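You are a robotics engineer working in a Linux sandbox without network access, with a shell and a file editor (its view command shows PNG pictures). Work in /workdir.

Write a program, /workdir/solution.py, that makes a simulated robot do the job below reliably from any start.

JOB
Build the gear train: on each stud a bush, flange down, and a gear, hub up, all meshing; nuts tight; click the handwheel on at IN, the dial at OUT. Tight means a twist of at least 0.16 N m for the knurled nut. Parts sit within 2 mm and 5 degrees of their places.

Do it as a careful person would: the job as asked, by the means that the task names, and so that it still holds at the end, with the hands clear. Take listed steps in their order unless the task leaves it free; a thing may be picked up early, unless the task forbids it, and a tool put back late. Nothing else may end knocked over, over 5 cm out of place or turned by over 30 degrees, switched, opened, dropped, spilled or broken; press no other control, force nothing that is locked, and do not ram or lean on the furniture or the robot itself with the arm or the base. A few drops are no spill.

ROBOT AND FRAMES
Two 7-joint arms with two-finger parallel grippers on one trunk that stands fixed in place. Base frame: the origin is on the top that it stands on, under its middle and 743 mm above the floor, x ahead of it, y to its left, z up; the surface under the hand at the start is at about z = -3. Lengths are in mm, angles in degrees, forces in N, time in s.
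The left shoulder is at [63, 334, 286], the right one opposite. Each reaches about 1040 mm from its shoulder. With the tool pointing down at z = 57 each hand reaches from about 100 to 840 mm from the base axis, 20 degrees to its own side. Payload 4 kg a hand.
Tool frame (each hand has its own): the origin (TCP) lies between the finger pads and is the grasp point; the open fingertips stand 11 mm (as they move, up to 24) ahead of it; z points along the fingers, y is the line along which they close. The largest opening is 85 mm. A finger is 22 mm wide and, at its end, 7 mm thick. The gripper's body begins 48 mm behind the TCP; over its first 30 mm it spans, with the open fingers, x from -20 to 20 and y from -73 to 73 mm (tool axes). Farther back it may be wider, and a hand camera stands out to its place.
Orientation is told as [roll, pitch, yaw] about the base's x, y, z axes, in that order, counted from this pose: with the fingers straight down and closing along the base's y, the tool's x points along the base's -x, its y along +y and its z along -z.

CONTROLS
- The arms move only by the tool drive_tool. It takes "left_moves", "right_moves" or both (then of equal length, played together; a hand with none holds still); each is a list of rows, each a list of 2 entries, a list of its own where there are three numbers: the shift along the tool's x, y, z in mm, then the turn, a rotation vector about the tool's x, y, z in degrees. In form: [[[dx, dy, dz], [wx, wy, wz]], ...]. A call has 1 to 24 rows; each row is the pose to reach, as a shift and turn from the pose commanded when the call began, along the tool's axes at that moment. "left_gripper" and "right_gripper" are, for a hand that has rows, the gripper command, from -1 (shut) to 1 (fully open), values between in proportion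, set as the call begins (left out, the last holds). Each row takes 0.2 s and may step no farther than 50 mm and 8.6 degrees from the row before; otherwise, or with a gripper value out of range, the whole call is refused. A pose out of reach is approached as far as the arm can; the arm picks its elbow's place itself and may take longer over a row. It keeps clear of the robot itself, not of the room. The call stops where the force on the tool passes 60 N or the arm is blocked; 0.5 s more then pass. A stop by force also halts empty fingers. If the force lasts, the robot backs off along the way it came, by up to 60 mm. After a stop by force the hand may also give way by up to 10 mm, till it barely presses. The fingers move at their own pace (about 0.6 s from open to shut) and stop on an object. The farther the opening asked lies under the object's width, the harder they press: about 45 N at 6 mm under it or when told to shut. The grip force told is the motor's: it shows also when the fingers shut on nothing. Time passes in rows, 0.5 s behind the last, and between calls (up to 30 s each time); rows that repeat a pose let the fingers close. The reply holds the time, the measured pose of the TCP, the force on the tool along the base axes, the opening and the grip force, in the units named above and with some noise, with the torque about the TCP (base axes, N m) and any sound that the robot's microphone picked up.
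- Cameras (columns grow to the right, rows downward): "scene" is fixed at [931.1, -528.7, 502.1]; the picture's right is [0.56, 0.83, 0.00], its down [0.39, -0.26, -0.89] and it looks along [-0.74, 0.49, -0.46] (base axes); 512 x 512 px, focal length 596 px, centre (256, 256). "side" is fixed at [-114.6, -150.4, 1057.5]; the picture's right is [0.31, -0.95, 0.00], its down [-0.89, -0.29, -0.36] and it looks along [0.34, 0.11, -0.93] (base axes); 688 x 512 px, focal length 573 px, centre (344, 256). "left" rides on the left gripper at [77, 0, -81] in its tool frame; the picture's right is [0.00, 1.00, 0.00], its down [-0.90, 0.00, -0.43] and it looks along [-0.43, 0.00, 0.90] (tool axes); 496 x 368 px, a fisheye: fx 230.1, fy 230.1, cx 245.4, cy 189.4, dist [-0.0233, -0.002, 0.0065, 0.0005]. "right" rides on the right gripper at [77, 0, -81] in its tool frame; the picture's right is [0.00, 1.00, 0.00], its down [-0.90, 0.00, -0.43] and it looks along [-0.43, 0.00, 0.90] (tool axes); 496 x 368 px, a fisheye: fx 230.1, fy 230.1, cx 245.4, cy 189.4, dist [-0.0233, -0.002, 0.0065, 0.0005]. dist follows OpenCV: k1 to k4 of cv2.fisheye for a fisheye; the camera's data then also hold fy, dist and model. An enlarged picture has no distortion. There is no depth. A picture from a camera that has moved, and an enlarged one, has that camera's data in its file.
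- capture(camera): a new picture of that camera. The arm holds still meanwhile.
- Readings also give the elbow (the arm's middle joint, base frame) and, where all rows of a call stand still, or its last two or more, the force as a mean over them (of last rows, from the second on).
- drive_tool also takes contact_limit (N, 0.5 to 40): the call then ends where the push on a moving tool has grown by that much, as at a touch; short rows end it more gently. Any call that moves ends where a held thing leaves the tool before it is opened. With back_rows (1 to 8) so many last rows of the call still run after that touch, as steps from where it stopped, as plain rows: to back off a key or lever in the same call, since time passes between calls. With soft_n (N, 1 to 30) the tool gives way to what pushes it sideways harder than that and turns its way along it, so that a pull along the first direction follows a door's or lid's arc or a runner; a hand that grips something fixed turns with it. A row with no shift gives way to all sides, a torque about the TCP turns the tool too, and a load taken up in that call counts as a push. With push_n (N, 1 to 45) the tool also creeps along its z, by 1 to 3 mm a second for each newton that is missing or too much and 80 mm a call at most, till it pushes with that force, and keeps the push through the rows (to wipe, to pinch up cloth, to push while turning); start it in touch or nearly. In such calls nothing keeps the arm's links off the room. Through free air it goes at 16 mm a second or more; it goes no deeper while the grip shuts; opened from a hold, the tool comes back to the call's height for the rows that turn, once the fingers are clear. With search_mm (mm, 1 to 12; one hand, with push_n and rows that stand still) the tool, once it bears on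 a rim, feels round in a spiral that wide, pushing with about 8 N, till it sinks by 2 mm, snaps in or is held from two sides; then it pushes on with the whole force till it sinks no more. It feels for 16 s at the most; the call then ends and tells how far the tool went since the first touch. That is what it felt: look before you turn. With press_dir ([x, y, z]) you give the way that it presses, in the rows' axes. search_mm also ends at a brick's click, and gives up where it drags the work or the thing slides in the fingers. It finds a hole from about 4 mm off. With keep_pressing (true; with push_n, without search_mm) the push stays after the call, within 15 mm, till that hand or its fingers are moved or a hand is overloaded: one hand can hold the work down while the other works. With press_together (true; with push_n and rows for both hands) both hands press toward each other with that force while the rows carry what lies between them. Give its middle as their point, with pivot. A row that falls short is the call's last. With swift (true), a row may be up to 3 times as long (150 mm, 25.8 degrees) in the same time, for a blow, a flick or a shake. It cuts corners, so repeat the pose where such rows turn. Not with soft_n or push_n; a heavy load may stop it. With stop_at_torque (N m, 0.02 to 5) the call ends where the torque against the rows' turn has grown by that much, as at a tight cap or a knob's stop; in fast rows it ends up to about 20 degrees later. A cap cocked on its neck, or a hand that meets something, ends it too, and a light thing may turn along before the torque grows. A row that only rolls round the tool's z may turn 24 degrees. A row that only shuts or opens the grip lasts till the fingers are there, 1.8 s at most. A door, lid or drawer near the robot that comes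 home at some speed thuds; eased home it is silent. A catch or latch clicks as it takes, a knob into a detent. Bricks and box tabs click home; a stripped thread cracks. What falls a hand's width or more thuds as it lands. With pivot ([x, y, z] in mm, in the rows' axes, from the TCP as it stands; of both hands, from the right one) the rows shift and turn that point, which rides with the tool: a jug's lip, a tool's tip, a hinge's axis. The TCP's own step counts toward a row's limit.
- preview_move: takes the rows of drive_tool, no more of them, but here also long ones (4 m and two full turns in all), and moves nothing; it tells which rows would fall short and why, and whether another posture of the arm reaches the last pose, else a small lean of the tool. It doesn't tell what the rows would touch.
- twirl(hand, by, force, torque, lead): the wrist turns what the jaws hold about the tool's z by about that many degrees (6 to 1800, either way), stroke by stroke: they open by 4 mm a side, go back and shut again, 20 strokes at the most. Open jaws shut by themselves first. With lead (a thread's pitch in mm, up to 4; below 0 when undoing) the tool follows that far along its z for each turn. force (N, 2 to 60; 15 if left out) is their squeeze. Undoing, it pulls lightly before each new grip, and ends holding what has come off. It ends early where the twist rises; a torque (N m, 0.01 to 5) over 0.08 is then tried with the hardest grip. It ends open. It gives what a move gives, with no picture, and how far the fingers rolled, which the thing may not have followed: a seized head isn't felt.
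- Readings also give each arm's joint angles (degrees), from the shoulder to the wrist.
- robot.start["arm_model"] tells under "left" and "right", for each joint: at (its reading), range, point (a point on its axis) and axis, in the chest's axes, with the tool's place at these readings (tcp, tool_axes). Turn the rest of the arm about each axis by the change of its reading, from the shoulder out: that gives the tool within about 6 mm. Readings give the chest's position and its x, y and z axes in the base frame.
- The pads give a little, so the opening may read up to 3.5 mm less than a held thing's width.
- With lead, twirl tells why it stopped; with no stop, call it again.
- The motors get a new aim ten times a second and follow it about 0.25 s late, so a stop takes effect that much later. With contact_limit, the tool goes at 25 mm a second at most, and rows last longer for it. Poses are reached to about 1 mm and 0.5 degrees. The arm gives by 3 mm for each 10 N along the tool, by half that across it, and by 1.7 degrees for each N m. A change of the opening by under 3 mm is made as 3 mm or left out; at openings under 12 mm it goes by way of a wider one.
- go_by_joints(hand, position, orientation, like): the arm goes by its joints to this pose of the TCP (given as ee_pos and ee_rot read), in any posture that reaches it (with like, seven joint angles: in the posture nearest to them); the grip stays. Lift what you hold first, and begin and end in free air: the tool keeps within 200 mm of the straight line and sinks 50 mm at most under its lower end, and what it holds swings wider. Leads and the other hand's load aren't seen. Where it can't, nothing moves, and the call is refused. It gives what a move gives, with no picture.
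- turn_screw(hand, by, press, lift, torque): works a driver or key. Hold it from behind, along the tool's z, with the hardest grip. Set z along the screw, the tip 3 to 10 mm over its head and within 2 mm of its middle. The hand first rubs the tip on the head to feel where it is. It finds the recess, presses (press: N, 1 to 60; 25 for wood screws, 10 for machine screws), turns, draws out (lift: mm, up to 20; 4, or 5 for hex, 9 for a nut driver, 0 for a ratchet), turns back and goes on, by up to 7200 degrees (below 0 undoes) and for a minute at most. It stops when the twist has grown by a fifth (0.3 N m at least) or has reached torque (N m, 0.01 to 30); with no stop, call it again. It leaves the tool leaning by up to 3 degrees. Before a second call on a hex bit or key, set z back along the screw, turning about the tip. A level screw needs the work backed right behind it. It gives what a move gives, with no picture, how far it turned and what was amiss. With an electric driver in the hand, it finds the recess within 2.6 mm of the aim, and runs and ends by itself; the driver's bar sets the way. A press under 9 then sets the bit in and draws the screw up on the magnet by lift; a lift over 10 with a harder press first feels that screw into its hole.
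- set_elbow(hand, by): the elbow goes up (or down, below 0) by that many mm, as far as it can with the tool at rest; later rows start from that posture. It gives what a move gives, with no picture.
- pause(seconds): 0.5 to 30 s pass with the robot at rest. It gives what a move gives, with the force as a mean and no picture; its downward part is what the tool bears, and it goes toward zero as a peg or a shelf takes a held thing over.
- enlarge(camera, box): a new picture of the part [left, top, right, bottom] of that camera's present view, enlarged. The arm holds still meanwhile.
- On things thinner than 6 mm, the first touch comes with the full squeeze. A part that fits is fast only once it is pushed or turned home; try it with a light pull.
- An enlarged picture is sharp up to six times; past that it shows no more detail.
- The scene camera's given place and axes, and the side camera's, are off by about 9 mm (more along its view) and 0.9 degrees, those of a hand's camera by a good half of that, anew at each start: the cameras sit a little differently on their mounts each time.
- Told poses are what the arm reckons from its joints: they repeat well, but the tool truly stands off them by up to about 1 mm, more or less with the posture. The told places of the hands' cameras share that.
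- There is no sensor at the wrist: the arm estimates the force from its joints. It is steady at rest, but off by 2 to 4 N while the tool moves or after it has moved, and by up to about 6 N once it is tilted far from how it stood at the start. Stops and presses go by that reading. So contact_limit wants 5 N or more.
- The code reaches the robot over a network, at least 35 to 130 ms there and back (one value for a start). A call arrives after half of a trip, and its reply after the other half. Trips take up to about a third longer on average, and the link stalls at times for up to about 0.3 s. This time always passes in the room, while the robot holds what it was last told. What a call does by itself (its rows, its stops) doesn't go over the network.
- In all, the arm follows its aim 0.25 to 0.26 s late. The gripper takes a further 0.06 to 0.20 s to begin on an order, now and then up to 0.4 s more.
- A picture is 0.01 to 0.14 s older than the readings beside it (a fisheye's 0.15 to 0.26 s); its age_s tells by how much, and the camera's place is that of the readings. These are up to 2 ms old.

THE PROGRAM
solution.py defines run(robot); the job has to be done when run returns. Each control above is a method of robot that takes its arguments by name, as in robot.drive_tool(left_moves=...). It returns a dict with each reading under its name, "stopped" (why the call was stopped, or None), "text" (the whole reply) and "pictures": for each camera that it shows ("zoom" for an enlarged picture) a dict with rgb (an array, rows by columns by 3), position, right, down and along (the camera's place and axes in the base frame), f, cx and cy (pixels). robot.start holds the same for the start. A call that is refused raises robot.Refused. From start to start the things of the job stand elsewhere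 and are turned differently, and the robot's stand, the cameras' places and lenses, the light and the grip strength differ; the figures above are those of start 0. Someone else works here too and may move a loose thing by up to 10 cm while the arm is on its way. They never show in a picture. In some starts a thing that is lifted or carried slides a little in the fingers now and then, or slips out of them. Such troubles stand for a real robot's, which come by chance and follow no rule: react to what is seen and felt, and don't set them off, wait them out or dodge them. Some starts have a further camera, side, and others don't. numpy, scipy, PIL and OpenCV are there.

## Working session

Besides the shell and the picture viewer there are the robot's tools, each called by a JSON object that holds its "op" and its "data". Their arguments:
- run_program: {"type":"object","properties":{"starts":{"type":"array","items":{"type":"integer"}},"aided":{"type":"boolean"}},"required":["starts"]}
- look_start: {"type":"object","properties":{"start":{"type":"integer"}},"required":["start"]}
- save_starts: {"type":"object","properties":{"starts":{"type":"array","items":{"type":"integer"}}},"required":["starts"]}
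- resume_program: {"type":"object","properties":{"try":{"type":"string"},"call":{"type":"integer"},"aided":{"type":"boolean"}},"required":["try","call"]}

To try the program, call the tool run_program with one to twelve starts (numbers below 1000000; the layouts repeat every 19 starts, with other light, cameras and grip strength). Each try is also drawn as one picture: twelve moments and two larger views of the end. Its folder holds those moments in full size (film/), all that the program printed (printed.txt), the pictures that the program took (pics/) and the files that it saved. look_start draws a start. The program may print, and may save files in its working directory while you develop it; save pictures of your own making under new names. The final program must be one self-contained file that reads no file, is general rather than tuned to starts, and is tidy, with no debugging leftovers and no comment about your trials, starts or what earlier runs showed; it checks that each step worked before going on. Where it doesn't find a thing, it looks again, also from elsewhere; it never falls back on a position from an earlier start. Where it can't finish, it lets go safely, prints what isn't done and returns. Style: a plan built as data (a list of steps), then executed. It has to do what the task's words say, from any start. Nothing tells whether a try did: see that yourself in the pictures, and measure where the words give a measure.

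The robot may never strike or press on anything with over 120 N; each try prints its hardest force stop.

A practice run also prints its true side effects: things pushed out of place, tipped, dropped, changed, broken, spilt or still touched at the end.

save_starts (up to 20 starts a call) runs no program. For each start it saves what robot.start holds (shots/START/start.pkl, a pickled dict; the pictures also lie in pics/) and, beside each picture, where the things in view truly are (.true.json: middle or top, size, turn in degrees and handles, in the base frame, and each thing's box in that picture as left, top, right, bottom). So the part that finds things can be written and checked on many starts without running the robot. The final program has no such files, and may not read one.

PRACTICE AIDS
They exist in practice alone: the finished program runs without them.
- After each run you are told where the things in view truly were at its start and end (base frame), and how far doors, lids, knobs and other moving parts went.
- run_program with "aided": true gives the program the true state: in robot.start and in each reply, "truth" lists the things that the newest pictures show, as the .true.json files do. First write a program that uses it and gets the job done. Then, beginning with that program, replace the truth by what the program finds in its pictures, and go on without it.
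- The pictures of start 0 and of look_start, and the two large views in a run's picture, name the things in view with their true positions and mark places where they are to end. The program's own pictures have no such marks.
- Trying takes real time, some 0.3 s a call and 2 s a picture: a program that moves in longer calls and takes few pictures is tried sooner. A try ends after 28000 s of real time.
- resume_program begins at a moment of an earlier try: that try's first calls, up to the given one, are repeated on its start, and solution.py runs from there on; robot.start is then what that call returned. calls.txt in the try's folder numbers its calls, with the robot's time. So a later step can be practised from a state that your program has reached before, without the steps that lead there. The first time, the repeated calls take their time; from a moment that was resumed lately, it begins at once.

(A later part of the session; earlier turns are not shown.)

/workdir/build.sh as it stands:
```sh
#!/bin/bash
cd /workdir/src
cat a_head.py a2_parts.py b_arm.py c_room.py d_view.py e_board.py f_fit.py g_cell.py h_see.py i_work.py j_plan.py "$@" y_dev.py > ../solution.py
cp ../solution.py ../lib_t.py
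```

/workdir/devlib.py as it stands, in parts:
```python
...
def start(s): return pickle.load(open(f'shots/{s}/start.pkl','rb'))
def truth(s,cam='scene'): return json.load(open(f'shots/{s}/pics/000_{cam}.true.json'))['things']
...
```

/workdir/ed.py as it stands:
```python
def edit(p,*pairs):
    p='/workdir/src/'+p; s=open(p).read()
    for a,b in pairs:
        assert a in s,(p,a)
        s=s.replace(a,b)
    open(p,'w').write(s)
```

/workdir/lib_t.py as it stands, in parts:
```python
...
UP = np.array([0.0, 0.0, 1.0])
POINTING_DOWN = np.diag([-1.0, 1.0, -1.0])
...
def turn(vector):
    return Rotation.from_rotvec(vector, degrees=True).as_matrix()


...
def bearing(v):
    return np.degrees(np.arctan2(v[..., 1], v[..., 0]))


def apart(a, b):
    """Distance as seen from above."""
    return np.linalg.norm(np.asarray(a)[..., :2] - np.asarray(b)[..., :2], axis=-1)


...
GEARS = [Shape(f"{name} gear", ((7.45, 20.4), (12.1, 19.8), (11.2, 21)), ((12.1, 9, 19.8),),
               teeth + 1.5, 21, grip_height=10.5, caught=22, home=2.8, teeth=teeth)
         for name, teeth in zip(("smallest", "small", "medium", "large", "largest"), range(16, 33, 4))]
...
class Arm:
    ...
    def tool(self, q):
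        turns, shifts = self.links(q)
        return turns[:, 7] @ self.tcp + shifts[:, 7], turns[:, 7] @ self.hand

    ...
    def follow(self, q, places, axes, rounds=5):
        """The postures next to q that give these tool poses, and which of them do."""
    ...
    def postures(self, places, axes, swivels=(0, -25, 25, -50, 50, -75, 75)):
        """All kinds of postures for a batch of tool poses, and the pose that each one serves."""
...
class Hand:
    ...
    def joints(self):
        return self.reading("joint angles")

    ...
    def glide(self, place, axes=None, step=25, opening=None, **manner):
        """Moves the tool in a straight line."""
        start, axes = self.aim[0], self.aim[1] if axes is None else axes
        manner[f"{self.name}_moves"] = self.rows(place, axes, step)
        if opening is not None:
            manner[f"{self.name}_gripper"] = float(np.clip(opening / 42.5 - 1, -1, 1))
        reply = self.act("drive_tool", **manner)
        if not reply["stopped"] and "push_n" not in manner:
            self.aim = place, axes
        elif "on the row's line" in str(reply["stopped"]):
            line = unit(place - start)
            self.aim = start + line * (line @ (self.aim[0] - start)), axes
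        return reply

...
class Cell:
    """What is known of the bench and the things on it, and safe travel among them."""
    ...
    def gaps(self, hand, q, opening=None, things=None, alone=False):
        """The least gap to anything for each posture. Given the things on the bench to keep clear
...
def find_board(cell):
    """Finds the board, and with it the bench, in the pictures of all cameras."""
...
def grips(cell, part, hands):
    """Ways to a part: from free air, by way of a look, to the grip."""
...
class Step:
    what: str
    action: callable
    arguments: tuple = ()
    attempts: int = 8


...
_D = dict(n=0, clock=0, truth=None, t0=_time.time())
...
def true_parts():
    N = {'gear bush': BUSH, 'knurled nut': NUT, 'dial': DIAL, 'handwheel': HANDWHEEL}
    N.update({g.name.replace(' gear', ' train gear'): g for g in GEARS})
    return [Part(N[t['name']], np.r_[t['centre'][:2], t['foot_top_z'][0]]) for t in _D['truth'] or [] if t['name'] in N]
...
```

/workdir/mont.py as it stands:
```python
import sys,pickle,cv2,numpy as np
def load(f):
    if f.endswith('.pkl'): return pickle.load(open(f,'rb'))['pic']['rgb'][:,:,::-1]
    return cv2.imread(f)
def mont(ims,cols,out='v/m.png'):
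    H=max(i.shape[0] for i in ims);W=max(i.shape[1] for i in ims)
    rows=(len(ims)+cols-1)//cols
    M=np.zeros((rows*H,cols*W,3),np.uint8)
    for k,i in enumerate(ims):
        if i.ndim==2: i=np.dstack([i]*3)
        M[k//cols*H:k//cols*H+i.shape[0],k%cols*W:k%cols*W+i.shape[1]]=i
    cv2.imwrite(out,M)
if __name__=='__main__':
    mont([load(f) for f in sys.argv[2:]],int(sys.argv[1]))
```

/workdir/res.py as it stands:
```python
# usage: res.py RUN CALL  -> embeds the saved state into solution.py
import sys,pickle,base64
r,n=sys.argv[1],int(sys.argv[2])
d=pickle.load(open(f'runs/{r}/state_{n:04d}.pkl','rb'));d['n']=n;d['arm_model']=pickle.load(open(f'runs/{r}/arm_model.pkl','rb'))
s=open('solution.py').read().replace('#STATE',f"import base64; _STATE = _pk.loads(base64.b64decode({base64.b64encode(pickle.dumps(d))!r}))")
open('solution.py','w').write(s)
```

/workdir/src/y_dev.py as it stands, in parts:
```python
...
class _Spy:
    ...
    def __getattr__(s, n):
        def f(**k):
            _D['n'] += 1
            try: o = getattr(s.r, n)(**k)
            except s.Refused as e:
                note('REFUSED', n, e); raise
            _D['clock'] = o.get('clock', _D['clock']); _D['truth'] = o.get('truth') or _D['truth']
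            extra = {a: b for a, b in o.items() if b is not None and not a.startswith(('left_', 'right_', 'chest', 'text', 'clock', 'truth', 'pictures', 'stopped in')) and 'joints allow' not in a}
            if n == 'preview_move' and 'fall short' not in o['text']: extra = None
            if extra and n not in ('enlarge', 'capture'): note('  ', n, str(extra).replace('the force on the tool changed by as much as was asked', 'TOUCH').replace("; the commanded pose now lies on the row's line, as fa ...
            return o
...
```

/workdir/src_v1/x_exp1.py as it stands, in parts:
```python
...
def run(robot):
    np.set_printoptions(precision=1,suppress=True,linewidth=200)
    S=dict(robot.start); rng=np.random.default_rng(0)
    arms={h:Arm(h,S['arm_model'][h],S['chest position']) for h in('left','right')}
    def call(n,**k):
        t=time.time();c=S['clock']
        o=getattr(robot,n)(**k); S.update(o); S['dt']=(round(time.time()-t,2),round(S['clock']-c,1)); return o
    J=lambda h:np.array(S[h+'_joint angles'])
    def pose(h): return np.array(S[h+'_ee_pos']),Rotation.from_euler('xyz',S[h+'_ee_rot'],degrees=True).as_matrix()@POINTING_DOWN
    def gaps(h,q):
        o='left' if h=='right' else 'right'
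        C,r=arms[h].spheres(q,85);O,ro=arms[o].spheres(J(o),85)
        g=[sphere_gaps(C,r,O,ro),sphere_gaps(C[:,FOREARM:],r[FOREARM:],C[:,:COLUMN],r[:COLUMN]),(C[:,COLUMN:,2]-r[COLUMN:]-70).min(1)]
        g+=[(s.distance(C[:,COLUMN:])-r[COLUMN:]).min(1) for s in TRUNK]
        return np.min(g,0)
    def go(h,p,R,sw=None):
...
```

```bash
cd /workdir; cat runs/014_start8/log.txt | sed -E 's/ +/ /g'
```

```text
start [0. 0. 0.] [-1.49 -0.94 0.9 ] [ 0.21 -0.05 -0.2 ] [('bush', 19.0, 0, 18.0), ('gear', 33.0, 1, 138.0)] 
open [ 0.28 1.06 -1.1 ] [0. 0. 0.9] [-0.08 -0.1 -0.15] [('bush', 19.0, 0, 18.0), ('gear', 33.0, 1, 138.0)] 
open [ 0.28 1.06 -1.1 ] [-0.1 0.03 0.9 ] [-0.11 -0.09 -0.14] [('bush', 19.0, 0, 18.0), ('gear', 33.0, 1, 138.0)] 
press [-0.12 -0.07 0.3 ] [ 0.25 -0.59 -2.9 ] [-0.23 -0.2 -0.17] [('bush', 19.0, 0, 18.0), ('gear', 33.0, 0, 138.0)] 
press [-0.08 -0.29 0.5 ] [-0.44 -0.42 -9.7 ] [-0.29 -0.19 -0.17] [('bush', 19.0, 0, 18.0), ('gear', 33.0, 0, 138.0)] 
press [-0.1 -0.39 0.7 ] [ -0.56 1.46 -17.5 ] [-0.32 -0.2 -0.17] [('bush', 19.0, 0, 18.0), ('gear', 33.0, 0, 138.0)] 
press [ 0.13 -1.07 1.5 ] [ -1.29 3.81 -24.3 ] [-0.15 -0.09 -0.12] [('bush', 19.0, 0, 18.0), ('gear', 33.0, 0, 138.0)] 
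press [ 0.23 -1.09 1.7 ] [ -2. 3.47 -29.2 ] [-0.25 -0.14 -0.15] [('bush', 19.0, 0, 18.0), ('gear', 32.0, 0, 138.0)] 
press [-0.04 -1.33 2.1 ] [ -2.34 4.58 -36. ] [-0.37 -0.15 -0.12] [('bush', 19.0, 0, 18.0), ('gear', 32.0, 0, 138.0)] 
press [ 0.22 -1.5 3.3 ] [ -2.83 5.85 -40.01] [-0.39 -0.13 -0.1 ] [('bush', 19.0, 0, 18.0), ('gear', 31.0, 0, 138.0)] 
press [ 0.39 -1.65 6. ] [ -2.29 5.18 -41.01] [-0.47 -0.18 -0.12] [('bush', 19.0, 0, 18.0), ('gear', 28.0, 0, 138.0)] 
press [ 0.08 -1.66 8.6 ] [ -2.65 6.93 -43.01] [-0.28 -0.06 -0.12] [('bush', 19.0, 0, 18.0), ('gear', 26.0, 0, 138.0)] 
press [ 0.47 -1.76 11.2 ] [ -0.83 6.75 -42.41] [-0.23 -0.32 -0.12] [('bush', 19.0, 0, 18.0), ('gear', 23.0, 0, 138.0)] 
press [ 0.09 -1.65 12.2 ] [ -1.08 7.43 -49.51] [-0.35 -0.32 -0.16] [('bush', 19.0, 0, 18.0), ('gear', 22.0, 0, 138.0)] 
press [ 0.06 -1.75 12.2 ] [ -1.24 7.98 -52.11] [-0.39 -0.32 -0.12] [('bush', 19.0, 0, 18.0), ('gear', 22.0, 0, 138.0)] 
```

```bash
cd /workdir && sed -n 420,440p runs/010_start7/calls.txt; awk '/===== gear in mesh on stud 3/{p=1} p' runs/010_start7/log.txt | cut -c1-260 | head; grep -n "no clear" runs/010_start8/log.txt | head -3;  ls runs/010_start8/state* | tail -9; python - <<'E'
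from ed import edit
edit('y_dev.py',("            if n == 'preview_move' and 'fall short' not in o['text']: extra = None\n","            if n == 'preview_move': extra = 'fall short' in o['text'] and o['text'][:500]\n"))
E
./build.sh && python res.py 010_start7 422 && sed -i 's/attempts: int = 8/attempts: int = 1/' solution.py
```

```text
420 538.5 s pause
421 538.6 s enlarge
422 539.7 s drive_tool
423 543.4 s go_by_joints
424 544.5 s go_by_joints
425 545.9 s go_by_joints
426 546.7 s go_by_joints
427 547.5 s go_by_joints
428 548.2 s go_by_joints
429 549.0 s go_by_joints
430 549.8 s go_by_joints
431 550.6 s go_by_joints
432 551.9 s go_by_joints
433 552.7 s go_by_joints
434 553.5 s go_by_joints
435 554.2 s go_by_joints
436 555.0 s go_by_joints
437 555.8 s go_by_joints
438 556.6 s go_by_joints
439 557.4 s go_by_joints
440 558.7 s go_by_joints
[422 540s] ===== gear in mesh on stud 3
[431 551s] TROUBLE gear in mesh on stud 3 no clear way to the small gear
[431 551s] ===== gear in mesh on stud 3
[439 557s] TROUBLE gear in mesh on stud 3 no clear way to the small gear
[439 557s] ===== gear in mesh on stud 3
[447 568s] TROUBLE gear in mesh on stud 3 no clear way to the small gear
[447 568s] ===== gear in mesh on stud 3
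[455 575s] TROUBLE gear in mesh on stud 3 no clear way to the small gear
[455 575s] ===== gear in mesh on stud 3
[464 585s] TROUBLE gear in mesh on stud 3 no clear way to the small gear
154:[631 806s] TROUBLE nut tight on stud 2 no clear way to the nut
156:[639 814s] TROUBLE nut tight on stud 2 no clear way to the nut
158:[647 822s] TROUBLE nut tight on stud 2 no clear way to the nut
runs/010_start8/state_0581.pkl
runs/010_start8/state_0620.pkl
runs/010_start8/state_0631.pkl
runs/010_start8/state_0639.pkl
runs/010_start8/state_0647.pkl
runs/010_start8/state_0655.pkl
runs/010_start8/state_0663.pkl
runs/010_start8/state_0671.pkl
runs/010_start8/state_0679.pkl
```

{"op": "resume_program", "data": {"try": "010_start7", "call": 422, "aided": true}}

```text
start 7: the program ran to its end; ended at 553 s after 12 calls; force stops 0; side effects: none; picture: runs/015_start7/film.png
truly, at the start (base frame, mm): gear bush middle [176.0, 353.0, 10.0], turned 139.0 degrees; smallest train gear middle [166.0, -113.0, 8.0], turned 27.0 degrees; gear bush middle [109.0, 405.0, 10.0], turned 11.0 degrees; large train gear middle [326.0, 107.0, 8.0], turned 79.0 degrees; gear bush middle [107.0, -61.0, 10.0], turned -95.0 degrees; small train gear middle [-57.0, 325.0, 8.0], turned -117.0 degrees; gear bush middle [60.0, -165.0, 10.0], turned 50.0 degrees; largest train gear middle [404.0, 524.0, 8.0], turned -128.0 degrees; gear bush middle [259.0, 71.0, 10.0], turned 37.0 degrees; medium train gear middle [264.0, -137.0, 8.0], turned 136.0 degrees; knurled nut middle [404.0, 282.0, 5.0], turned 124.0 degrees; knurled nut middle [177.0, 413.0, 5.0], turned -87.0 degrees; knurled nut middle [351.0, -58.0, 5.0], turned -19.0 degrees; handwheel middle [273.0, 326.0,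 19.0], turned -55.0 degrees; dial middle [-10.0, -137.0, 7.0], turned -75.0 degrees; calculator middle [408.0, -426.0, 7.0], turned -106.0 degrees
truly, at the end (base frame, mm): gear bush middle [175.0, 82.0, 34.0], turned 124.0 degrees; smallest train gear middle [167.0, 211.0, 35.0], turned -25.0 degrees; gear bush middle [153.0, 130.0, 34.0], turned 38.0 degrees; large train gear middle [182.0, 169.0, 35.0], turned 38.0 degrees; gear bush middle [182.0, 169.0, 34.0], turned -154.0 degrees; small train gear middle [-57.0, 325.0, 8.0], turned -117.0 degrees; gear bush middle [149.0, 32.0, 34.0], turned 51.0 degrees; largest train gear middle [404.0, 524.0, 8.0], turned -128.0 degrees; gear bush middle [167.0, 211.0, 34.0], turned 61.0 degrees; medium train gear middle [264.0, -137.0, 8.0], turned 136.0 degrees; knurled nut middle [404.0, 282.0, 5.0], turned 124.0 degrees; knurled nut middle [177.0, 413.0, 5.0], turned -87.0 degrees; knurled nut middle [351.0, -58.0, 5.0], turned -19.0 degrees; handwheel middle [273.0, 326.0, 19.0], turned -55.0 degrees; dial middle [-10.0, -137.0, 7.0], turned -75.0 degrees; pen pot middle [535.0, 626.0, 46.0], turned -96.0 degrees
gear in mesh on stud 3: no clear way to the small gear
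Not done: gear in mesh on stud 3; gear in mesh on stud 4; gear in mesh on stud 5; nut tight on stud 2; nut tight on stud 3; nut tight on stud 4; handwheel clicked on at IN; dial clicked on at OUT
```

```bash
cd /workdir; cat runs/015_start7/log.txt | cut -c1-600
```

```text
[425 541s] ===== gear in mesh on stud 3
[434 553s] TROUBLE gear in mesh on stud 3 no clear way to the small gear
[434 553s] real time 123.12
```

```bash
cd /workdir && cat t_reach.py devlib.py; nproc; free -g; ls
```

```text
from devlib import *
import lib_t,sys,time
from lib_t import *
lib_t.note=lambda *a:None
class Fake:
    def __init__(s,k): s.start=start(k)
    def capture(s,camera): return s.start
for k in map(int,sys.argv[1:]):
    cell=Cell(Fake(k)); find_board(cell)
    T={}
    for c in ('scene','side','left','right'):
        for t in truth(k,c): T[tuple(t['centre'])]=t
    lib_t._D['truth']=list(T.values()); cell.parts=true_parts(); cell.middle[2]=cell.parts[0].foot[2]
    out=[];t0=time.time()
    for p in cell.parts:
        W=grips(cell,p,cell.hands)
        if not W: out.append(f'NONE {p.shape.name} {p.foot[:2]}');continue
        w=min(W,key=lambda w:w.cost);lean=np.degrees(np.arcsin(w.axes[0][2,0]))
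        if abs(lean)>1 or w.cost>150: out.append(f'{p.shape.name} {p.foot[:2]} lean {lean:.0f} cost {w.cost:.0f}')
    for x in (-95,-45,45,95):
      for sh,lv in ((BUSH,0),(HANDWHEEL if abs(x)>50 else NUT,14)):
        f=cell.middle+heading(cell.yaw)*x+(22+lv)*UP
        m=Part(sh,(fingertip(sh.width)+sh.grip_height)*UP,-UP)
        c=[min([w.cost for w in deliveries(cell,h,m,f[None])],default=999) for h in cell.hands]
        if max(c)>150: out.append(f'STUD {sh.name} {f[:2]} {np.round(c)}')
    print(k,len(cell.parts),f'{time.time()-t0:.0f}s','; '.join(out),flush=True)
import json,pickle,numpy as np,cv2
from scipy.optimize import least_squares
from base0 import *
from mont import mont
def start(s): return pickle.load(open(f'shots/{s}/start.pkl','rb'))
def truth(s,cam='scene'): return json.load(open(f'shots/{s}/pics/000_{cam}.true.json'))['things']
def adj(c,x):
    R=Rot.from_rotvec(x[3:6]).as_matrix(); c=dict(c)
    c['position']=c['position']+x[:3]
    for k in('right','down','along'): c[k]=R@c[k]
    return c
def truecam(s,cam):
    c=start(s)['pictures'][cam]; H,W=c['rgb'].shape[:2]
    T=[t for t in truth(s,cam) if t.get('box') and t['name'] not in('handwheel','calculator','pen pot') and min(t['box'])>1 and t['box'][2]<W-2 and t['box'][3]<H-2]
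    P=np.array([t['centre'] for t in T]); P[:,2]-=2; U=np.array([[(t['box'][0]+t['box'][2])/2,(t['box'][1]+t['box'][3])/2] for t in T])
    r=least_squares(lambda x:np.r_[(project(adj(c,x),P)-U).ravel(),x[:3]/9,x[3:]/.015],np.zeros(6),loss='soft_l1')
    return adj(c,r.x)
def ortho(c,o,a,b,na,nb):
    A,Bq=np.meshgrid(np.arange(na),np.arange(nb))
    P=np.array(o)+A.reshape(-1,1)*np.array(a)+Bq.reshape(-1,1)*np.array(b)
    U=project(c,P).astype(np.float32).reshape(nb,na,2)
    return cv2.remap(c['rgb'][:,:,::-1].copy(),U[...,0],U[...,1],cv2.INTER_CUBIC)
def kept(f):
    from lib_t import View
    d=pickle.load(open(f,'rb'));v=View.__new__(View);v.__dict__.update(d['view']);v.rgb=np.float32(cv2.imdecode(v.rgb,1));d['view']=v;return d
def bgr(v): return np.uint8(v.rgb[:,:,::-1]).copy()
2
               total        used        free      shared  buff/cache   available
Mem:               3           0           3           0           0           3
Swap:              0           0           0
base0.py
boards.pkl
build.sh
devlib.py
ed.py
exp_head.py
lib_t.py
mont.py
mount4.npy
pics
res.py
runs
shots
show_truth.py
solution.py
src
src_v1
start0
t_along.py
t_bench.py
t_board.py
t_cal.py
t_cand.py
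t_gear.py
t_phase.py
t_prof.py
t_reach.py
t_show.py
v
```

```bash
cd /workdir && ./build.sh && cat > dry.py <<'E'
from devlib import *
import lib_t,sys,time
from lib_t import *
lib_t.note=lambda *a:None
lib_t.keep=lambda *a,**k:None
lib_t.checkpoint=lambda *a:None
class Fake:
    class Refused(Exception): pass
    def __init__(s,k): s.start=start(k); s.n=0
    def capture(s,camera): return s.start
    def bind(s,cell): s.c=cell; s.H={h.name:h for h in cell.hands}
    def reply(s,h,q,w=None):
        (p,),(A,)=h.arm.tool(q); s.n+=1
        o={'stopped':None,h.name+'_joint angles':q,h.name+'_ee_pos':p,h.name+'_ee_rot':Rotation.from_matrix(A@POINTING_DOWN).as_euler('xyz',degrees=True)}
        if w is not None: o[h.name+'_width']=w
        return o
    def go_by_joints(s,hand,position,orientation,like): return s.reply(s.H[hand],np.array(like))
    def preview_move(s,**k): return {'text':''}
    def pause(s,seconds): return {}
    def drive_tool(s,**k):
        h=s.H['left' if 'left_moves' in k else 'right']; q=h.joints(); (p,),(A,)=h.arm.tool(q)
        for d,w in k[h.name+'_moves']:
            (q,),ok=h.arm.follow(q,p+A@d,(A@turn(w))[None])
        g=k.get(h.name+'_gripper')
        return s.reply(h,q,None if g is None else max(23,(g+1)*42.5))
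def setup(k):
    r=Fake(k); cell=Cell(r); r.bind(cell); find_board(cell)
    T={}
    for c in ('scene','side','left','right'):
        try:
            for t in truth(k,c): T[tuple(t['centre'])]=t
        except FileNotFoundError: pass
    lib_t._D['truth']=list(T.values()); cell.parts=true_parts(); cell.middle[2]=cell.parts[0].foot[2]; lib_t._D['truth']=None
    for h in cell.hands: h.studs=cell.middle+np.array([(-90,0,24),(-50,20,24),(-8,-5,24),(40,20,24),(90,0,24)])@turn(cell.yaw*UP).T
    cell.train=[GEARS[i] for i in (0,3,1,4,2)]
    return cell
E
cat > t1.py <<'E'
from dry import *
cell=setup(7)
p=min(cell.parts,key=lambda p:apart(p.foot,[-57,325]))
W=sorted(grips(cell,p,cell.hands),key=lambda w:w.cost)
for w in W[:30]: print(w.hand.name,round(w.cost),round(bearing(w.axes[0][:,1])),round(np.degrees(np.arcsin(w.axes[0][2,0]))),np.round(w.postures[0]),cell.gaps(w.hand,w.postures,things=[]),cell.gaps(w.hand,w.postures,44,things=[]))
cell=setup(8)
p=min(cell.parts,key=lambda p:apart(p.foot,[116,212]))
W=sorted(grips(cell,p,cell.hands),key=lambda w:w.cost)
for w in W[:10]: print(w.hand.name,round(w.cost),round(bearing(w.axes[0][:,1])),round(np.degrees(np.arcsin(w.axes[0][2,0]))),np.round(w.postures[0]),cell.gaps(w.hand,w.postures,things=[]),cell.gaps(w.hand,w.postures,44,things=[]))
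E
python t1.py
```

```text
right 80 135 0 [ 92.  60. -29.  41.  25.  83. 115.] [-5.85  4.84  4.91 -5.22] [-5.85  4.84  4.91 -5.22]
right 90 45 0 [ 92.  60. -29.  41.  25.  83.  25.] [ 4.27  4.89  4.96 -5.18] [ 4.27  4.89  4.96 -5.18]
right 93 135 0 [ 86.  66. -55.  40.  49.  89. 107.] [-5.85  4.87  4.94 -4.58] [-5.85  4.87  4.94 -4.58]
right 97 135 0 [-91. -60. 151.  43.  25.  82. 116.] [-5.85  4.84  4.91 -5.26] [-5.85  4.84  4.91 -5.26]
right 98 45 0 [ 86.  66. -55.  40.  49.  89.  17.] [ 4.27  4.92  4.99 -4.53] [ 4.27  4.92  4.99 -4.53]
right 99 135 0 [-97. -65. 124.  43.  49.  88. 108.] [-5.85  4.87  4.94 -4.65] [-5.85  4.87  4.94 -4.65]
right 102 45 0 [-97. -65. 124.  43.  49.  88.  18.] [ 4.27  4.92  4.99 -4.61] [ 4.27  4.92  4.99 -4.61]
right 104 45 0 [-91. -60. 151.  43.  25.  82.  26.] [ 4.27  4.89  4.96 -5.21] [ 4.27  4.89  4.96 -5.21]
right 104 135 0 [  86.   66.  -55.   41. -131.  -89.  -73.] [ -5.85   6.05  -6.18 -10.85] [ -5.85   6.05  -6.18 -10.85]
right 108 135 0 [  92.   60.  -29.   41. -155.  -83.  -65.] [ -5.85   6.05  -6.61 -11.34] [ -5.85   6.05  -6.61 -11.34]
right 108 135 0 [ -97.  -65.  124.   43. -131.  -88.  -73.] [ -5.85   6.05  -6.23 -10.91] [ -5.85   6.05  -6.23 -10.91]
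right 109 60 0 [ 92.  60. -29.  41.  25.  83.  40.] [ 4.27  4.89  4.96 -5.18] [ 4.27  4.89  4.96 -5.18]
right 113 60 0 [ 86.  66. -55.  40.  49.  89.  32.] [ 4.27  4.92  4.99 -4.54] [ 4.27  4.92  4.99 -4.54]
right 113 135 0 [ -91.  -60.  151.   43. -155.  -82.  -64.] [ -5.85   6.05  -6.63 -11.37] [ -5.85   6.05  -6.63 -11.37]
right 115 135 0 [  83.   73.  -80.   40. -109.  -97.  -78.] [ -5.85   6.05  -5.69 -10.32] [ -5.85   6.05  -5.69 -10.32]
right 116 135 0 [-100.  -72.  100.   44. -109.  -96.  -78.] [ -5.85   6.05  -5.7  -10.33] [ -5.85   6.05  -5.7  -10.33]
right 121 60 0 [-97. -65. 124.  43.  49.  88.  33.] [ 4.27  4.92  4.99 -4.61] [ 4.27  4.92  4.99 -4.61]
right 121 45 0 [  92.   60.  -29.   41. -155.  -83. -155.] [  4.27   6.05  -6.56 -11.29] [  4.27   6.05  -6.56 -11.29]
right 124 60 0 [-91. -60. 151.  43.  25.  82.  41.] [ 4.27  4.89  4.95 -5.22] [ 4.27  4.89  4.95 -5.22]
right 124 45 0 [ -91.  -60.  151.   43. -155.  -82. -154.] [  4.27   6.05  -6.58 -11.32] [  4.27   6.05  -6.58 -11.32]
right 125 120 0 [ 92.  60. -29.  41.  25.  83. 100.] [-10.74   4.85   4.92  -5.21] [-10.74   4.85   4.92  -5.21]
right 127 150 0 [ 92.  60. -29.  41.  25.  83. 130.] [ 1.94  3.55  4.85 -5.23] [ 1.94  4.83  4.9  -5.23]
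right 129 120 0 [ 86.  66. -55.  40.  49.  89.  92.] [-10.74   4.89   4.96  -4.57] [-10.74   4.89   4.96  -4.57]
right 131 150 0 [ 86.  66. -55.  40.  49.  89. 122.] [ 1.94  3.55  4.85 -4.59] [ 1.94  4.86  4.93 -4.59]
right 137 60 0 [  86.   66.  -55.   41. -131.  -89. -148.] [  4.27   6.05  -6.13 -10.8 ] [  4.27   6.05  -6.13 -10.8 ]
right 138 120 0 [-97. -65. 124.  43.  49.  88.  93.] [-10.74   4.88   4.95  -4.64] [-10.74   4.88   4.95  -4.64]
right 139 60 0 [  92.   60.  -29.   41. -155.  -83. -140.] [  4.27   6.05  -6.56 -11.29] [  4.27   6.05  -6.56 -11.29]
right 140 150 0 [-97. -65. 124.  43.  49.  88. 123.] [ 1.94  3.55  4.85 -4.66] [ 1.94  4.86  4.93 -4.66]
right 141 60 0 [ -97.  -65.  124.   43. -131.  -88. -148.] [  4.27   6.05  -6.18 -10.86] [  4.27   6.05  -6.18 -10.86]
right 141 120 0 [-91. -60. 151.  43.  25.  82. 101.] [-10.74   4.85   4.92  -5.25] [-10.74   4.85   4.92  -5.25]
right 95 165 0 [ 54.  56. -64.  78.  50.  76. 136.] [10.   11.25 13.53 13.72] [10.   11.25 13.53 13.72]
right 101 165 0 [ 51.  69. -86.  78.  69.  91. 127.] [10.   11.06 13.34 15.87] [10.   11.06 13.34 15.87]
right 105 165 0 [ 65.  45. -36.  78.  28.  65. 151.] [10.   11.6  10.9   9.15] [10.   11.6  10.9   9.15]
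right 109 165 0 [-129.  -55.  115.   81.   50.   75.  137.] [10.   11.27 13.54 13.53] [10.   11.27 13.54 13.53]
right 111 -105 0 [  54.   56.  -64.   78. -130.  -76.   46.] [10.   11.09 13.09 10.8 ] [10.   11.09 13.09 10.8 ]
right 113 165 0 [-132.  -68.   93.   81.   68.   90.  127.] [10.   11.06 13.35 15.84] [10.   11.06 13.35 15.84]
right 114 -105 0 [  65.   45.  -36.   78.   28.   65. -119.] [10.   11.72 11.03  9.28] [10.   11.72 11.03  9.28]
right 115 -105 0 [  54.   56.  -64.   78.   50.   76. -134.] [10.   11.37 13.65 13.85] [10.   11.37 13.65 13.85]
right 116 165 0 [  54.   56.  -64.   78. -130.  -76.  -44.] [10.   10.97 12.98 10.69] [10.   10.97 12.98 10.69]
right 117 -105 0 [  65.   45.  -36.   78. -152.  -65.   61.] [10.   10.75 13.08 15.32] [10.   10.75 13.08 15.32]
```

```bash
cd /workdir && for r in 010_start0 010_start3 010_start8; do echo "#### $r"; awk '/===== nut/{p=1} /===== handw/{p=0} p' runs/$r/log.txt | grep -E "twirl \{|probe|on stud|lower" | sed -E "s/ +/ /g; s/the twist at the wrist rose to the torque asked for/ROSE/" | cut -c1-300; done; awk '/===== handw/{p=1} p' runs/010_start0/log.txt | sed -E "s/ +/ /g" | cut -c1-200
```

```text
#### 010_start0
[531 643s] ===== nut tight on stud 2
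[576 722s] lower 22.5 [ 0.45 0.52 33.3 ] [ 0.39 0.47 -1.1 ]
[579 788s] twirl {'fingers rolled': 980.0, 'strokes': 6}
[581 858s] twirl {'fingers rolled': 900.0, 'strokes': 6}
[583 896s] twirl {'stopped': 'ROSE', 'fingers rolled': 296.0, 'strokes': 4}
[587 899s] on stud nut [-0.02 0.2 25.25] 0.73 [('rain gear', [219.0, 7.0, 35.0], 0), ('gear bush', [219.0, 8.0, 34.0], 0), ('urled nut', [219.0, 7.0, 54.0], 0)]
[588 900s] ===== nut tight on stud 3
[594 910s] TROUBLE nut tight on stud 3 the nut is not where it was
[595 911s] ===== nut tight on stud 3
[634 962s] TROUBLE nut tight on stud 3 the nut does not sit right in the fingers
[636 965s] ===== nut tight on stud 3
[641 969s] TROUBLE nut tight on stud 3 the nut is not where it was
[642 970s] ===== nut tight on stud 3
[697 1035s] lower 22.5 [-0.79 0.36 31.55] [-1.9 -0.1 -0.4]
[700 1099s] twirl {'fingers rolled': 960.0, 'strokes': 6}
[702 1170s] twirl {'fingers rolled': 900.0, 'strokes': 6}
[704 1208s] twirl {'stopped': 'ROSE', 'fingers rolled': 306.0, 'strokes': 4}
[721 1221s] probe 0.01/-48.1/[88.0] 0.26/-48.3/[88.0] 0.36/-48.8/[87.0] 0.43/-49.4/[87.0] 0.32/-49.6/[87.0] 0.30/-50.2/[87.0] 0.35/-50.7/[87.0] 0.34/-51.2/[87.0] 0.30/-51.7/[86.0] 0.35/-55.7/[86.0] 0.24/-59.5/[86.0] 0.29/-63.7/[86.0] 0.21/-67.8/[86.0] -0.01/-72.1/[86.0]
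[726 1224s] on stud nut [-0.38 -0.11 24.75] 0.73 [('rain gear', [237.0, -38.0, 35.0], 0), ('gear bush', [237.0, -38.0, 34.0], 0), ('urled nut', [237.0, -38.0, 54.0], 0)]
[727 1225s] ===== nut tight on stud 4
[749 1251s] lower 22.5 [ 0.15 0.47 32.8 ] [-1.49 2.37 1.71]
[752 1314s] twirl {'fingers rolled': 830.0, 'strokes': 6}
[754 1384s] twirl {'fingers rolled': 900.0, 'strokes': 6}
[756 1434s] twirl {'stopped': 'ROSE', 'fingers rolled': 425.0, 'strokes': 5}
[760 1437s] on stud nut [-0.07 -0.6 24.5 ] 0.75 [('gear bush', [288.0, -45.0, 34.0], 0), ('rain gear', [289.0, -45.0, 35.0], 0), ('urled nut', [289.0, -45.0, 54.0], 0)]
#### 010_start3
[599 746s] ===== nut tight on stud 2
[600 746s] TROUBLE nut tight on stud 2 go_by_joints was refused: it found no way there; nothing moved
[600 746s] ===== nut tight on stud 2
[625 792s] lower 22.5 [-0.53 -1.14 32. ] [-1.5 0. 0.4]
[628 856s] twirl {'fingers rolled': 930.0, 'strokes': 6}
[630 926s] twirl {'fingers rolled': 900.0, 'strokes': 6}
[632 965s] twirl {'stopped': 'ROSE', 'fingers rolled': 321.0, 'strokes': 4}
[636 968s] on stud nut [ 0.21 0.34 25.5 ] 0.8 [('rain gear', [183.0, 84.0, 34.0], 2), ('gear bush', [183.0, 84.0, 33.0], 0), ('urled nut', [183.0, 84.0, 53.0], 0)]
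[637 969s] ===== nut tight on stud 3
[656 995s] lower 22.5 [-0.56 -0.59 33. ] [-0.03 0.44 1. ]
[659 1057s] twirl {'fingers rolled': 880.0, 'strokes': 6}
[661 1128s] twirl {'fingers rolled': 900.0, 'strokes': 6}
[663 1177s] twirl {'stopped': 'ROSE', 'fingers rolled': 405.0, 'strokes': 5}
[680 1191s] probe 0.11/58.1/[-104.0] 0.49/58.1/[-104.0] 0.60/58.0/[-104.0] 0.61/57.5/[-104.0] 0.58/57.0/[-104.0] 0.52/56.5/[-104.0] 0.47/56.1/[-104.0] 0.46/55.6/[-105.0] 0.50/55.0/[-105.0] 0.48/51.0/[-105.0] 0.54/46.8/[-105.0] 0.34/42.5/[-105.0] 0.28/38.7/[-105.0] 0.22/34.6/[-105.0]
[685 1195s] on stud nut [-0.41 0.69 26.25] 0.83 [('rain gear', [161.0, 41.0, 34.0], 0), ('gear bush', [161.0, 40.0, 33.0], 0), ('urled nut', [161.0, 40.0, 53.0], 0)]
[686 1196s] ===== nut tight on stud 4
[712 1240s] lower 22.5 [-0.47 0.39 30.82] [-0. 1.55 -0.9 ]
[715 1303s] twirl {'fingers rolled': 940.0, 'strokes': 6}
[717 1374s] twirl {'fingers rolled': 900.0, 'strokes': 6}
[719 1414s] twirl {'stopped': 'ROSE', 'fingers rolled': 342.0, 'strokes': 4}
[723 1417s] on stud nut [-0.29 -0.27 24.5 ] 0.76 [('gear bush', [190.0, -4.0, 33.0], 0), ('rain gear', [190.0, -3.0, 34.0], 0), ('urled nut', [190.0, -3.0, 53.0], 0)]
#### 010_start8
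[620 791s] ===== nut tight on stud 2
[631 806s] TROUBLE nut tight on stud 2 no clear way to the nut
[631 806s] ===== nut tight on stud 2
[639 814s] TROUBLE nut tight on stud 2 no clear way to the nut
[639 814s] ===== nut tight on stud 2
[647 822s] TROUBLE nut tight on stud 2 no clear way to the nut
[647 822s] ===== nut tight on stud 2
[655 830s] TROUBLE nut tight on stud 2 no clear way to the nut
[655 830s] ===== nut tight on stud 2
[663 837s] TROUBLE nut tight on stud 2 no clear way to the nut
[663 837s] ===== nut tight on stud 2
[671 845s] TROUBLE nut tight on stud 2 no clear way to the nut
[671 845s] ===== nut tight on stud 2
[679 852s] TROUBLE nut tight on stud 2 no clear way to the nut
[679 852s] ===== nut tight on stud 2
[687 860s] TROUBLE nut tight on stud 2 no clear way to the nut
[761 1438s] ===== handwheel clicked on at IN
[765 1447s] take handwheel right [-103.5 3. -2.49] lean 60.0 449.34
[768 1450s] recognise handwheel [-101.8 1.6 -2.5] [0.22 0.19 0.16 0.67 0.33] 0.57
[773 1457s] gripped 49.6 [-13.95 -0.16 24.97] [-13.68 0.1 25.47] 0.73 true [('handwheel', ([-13.12, -0.15, 25.43]), 0, 149.0)]
[785 1488s] put aside [519.96 -0.52 -2.92] [('handwheel', ([-13.85, -0.37, 25.31]), 0, 89.0)]
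[791 1498s] take handwheel right [519.96 -0.52 -2.49] lean 0.0 47.65
[794 1500s] recognise handwheel [519.77 0.03 -2.49] [0.12 0.15 0.13 0.63 0.26] 0.46
[799 1507s] gripped 49.3 [-0.23 0.23 25.29] [-0.11 0.5 25.31] 0.6 true [('handwheel', ([-0.26, 0. , 25.8 ]), 0, 88.0)]
[806 1514s] held 49.3 slid [-0. 0. 0.25] 0.61 true [('handwheel', ([-0.04, -0.24, 24.9 ]), 0, 148.0)]
[808 1518s] lower 16.2 [-0.03 -0.46 19.33] [-0.91 2.04 -7.31]
[810 1520s] drive_tool {'heard': 'snap'}
[811 1520s] press -0.2:10 -1.1:20 18.33 [('rain gear', ([-0.21, -0.64, 40.9 ]), 0, 91.0), ('gear bush', ([-0.22, 0.78, 43.9 ]), 0, 70.0), ('handwheel', ([-0.19, -0.66, 25.9 ]), 0, 148.0)]
[816 1524s] on stud handwheel [ 0. 0. 17.95] 0.61 [('rain gear', [176.0, 18.0, 35.0], 0), ('gear bush', [175.0, 17.0, 34.0], 0), ('handwheel', [176.0, 18.0, 61.0], 0)]
[817 1525s] ===== dial clicked on at OUT
[820 1530s] take dial right [421.53 4.08 -2.49] lean 0.0 43.91
[823 1532s] recognise dial [420.55 3.46 -2.5 ] [0.29 0.26 0.23 0.43 0.9 ] 0.88
[828 1539s] gripped 43.5 [ 0.1 -0.06 26.4 ] [ 0.01 0.54 26.4 ] 0.8 true [('dial', ([ 0.66, -0.37, 26.9 ]), 0, 88.0)]
[835 1546s] held 43.5 slid [0.01 0.2 0.25] 0.79 true [('dial', ([ 0.4, -0.6, 26.8]), 0, 73.0)]
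[837 1550s] lower 16.2 [-0.12 -0.23 19.64] [ 1.31 2.01 -6.89]
[839 1551s] drive_tool {'heard': 'snap'}
[840 1552s] press -0.4:10 -1.2:18 18.44 [('gear bush', ([ 0.88, -0.02, 45.1 ]), 0, 114.0), ('rain gear', ([ 0.87, -0.03, 42.1 ]), 0, -69.0), ('dial', ([ 0.85, -0.05, 27.1 ]), 0, 74.0)]
[845 1556s] on stud dial [ 0. 0. 18.2] 0.85 [('gear bush', [317.0, -94.0, 34.0], 0), ('rain gear', [317.0, -94.0, 35.0], 0), ('dial', [317.0, -94.0, 49.0], 0)]
[846 1557s] real time 1849.2
```

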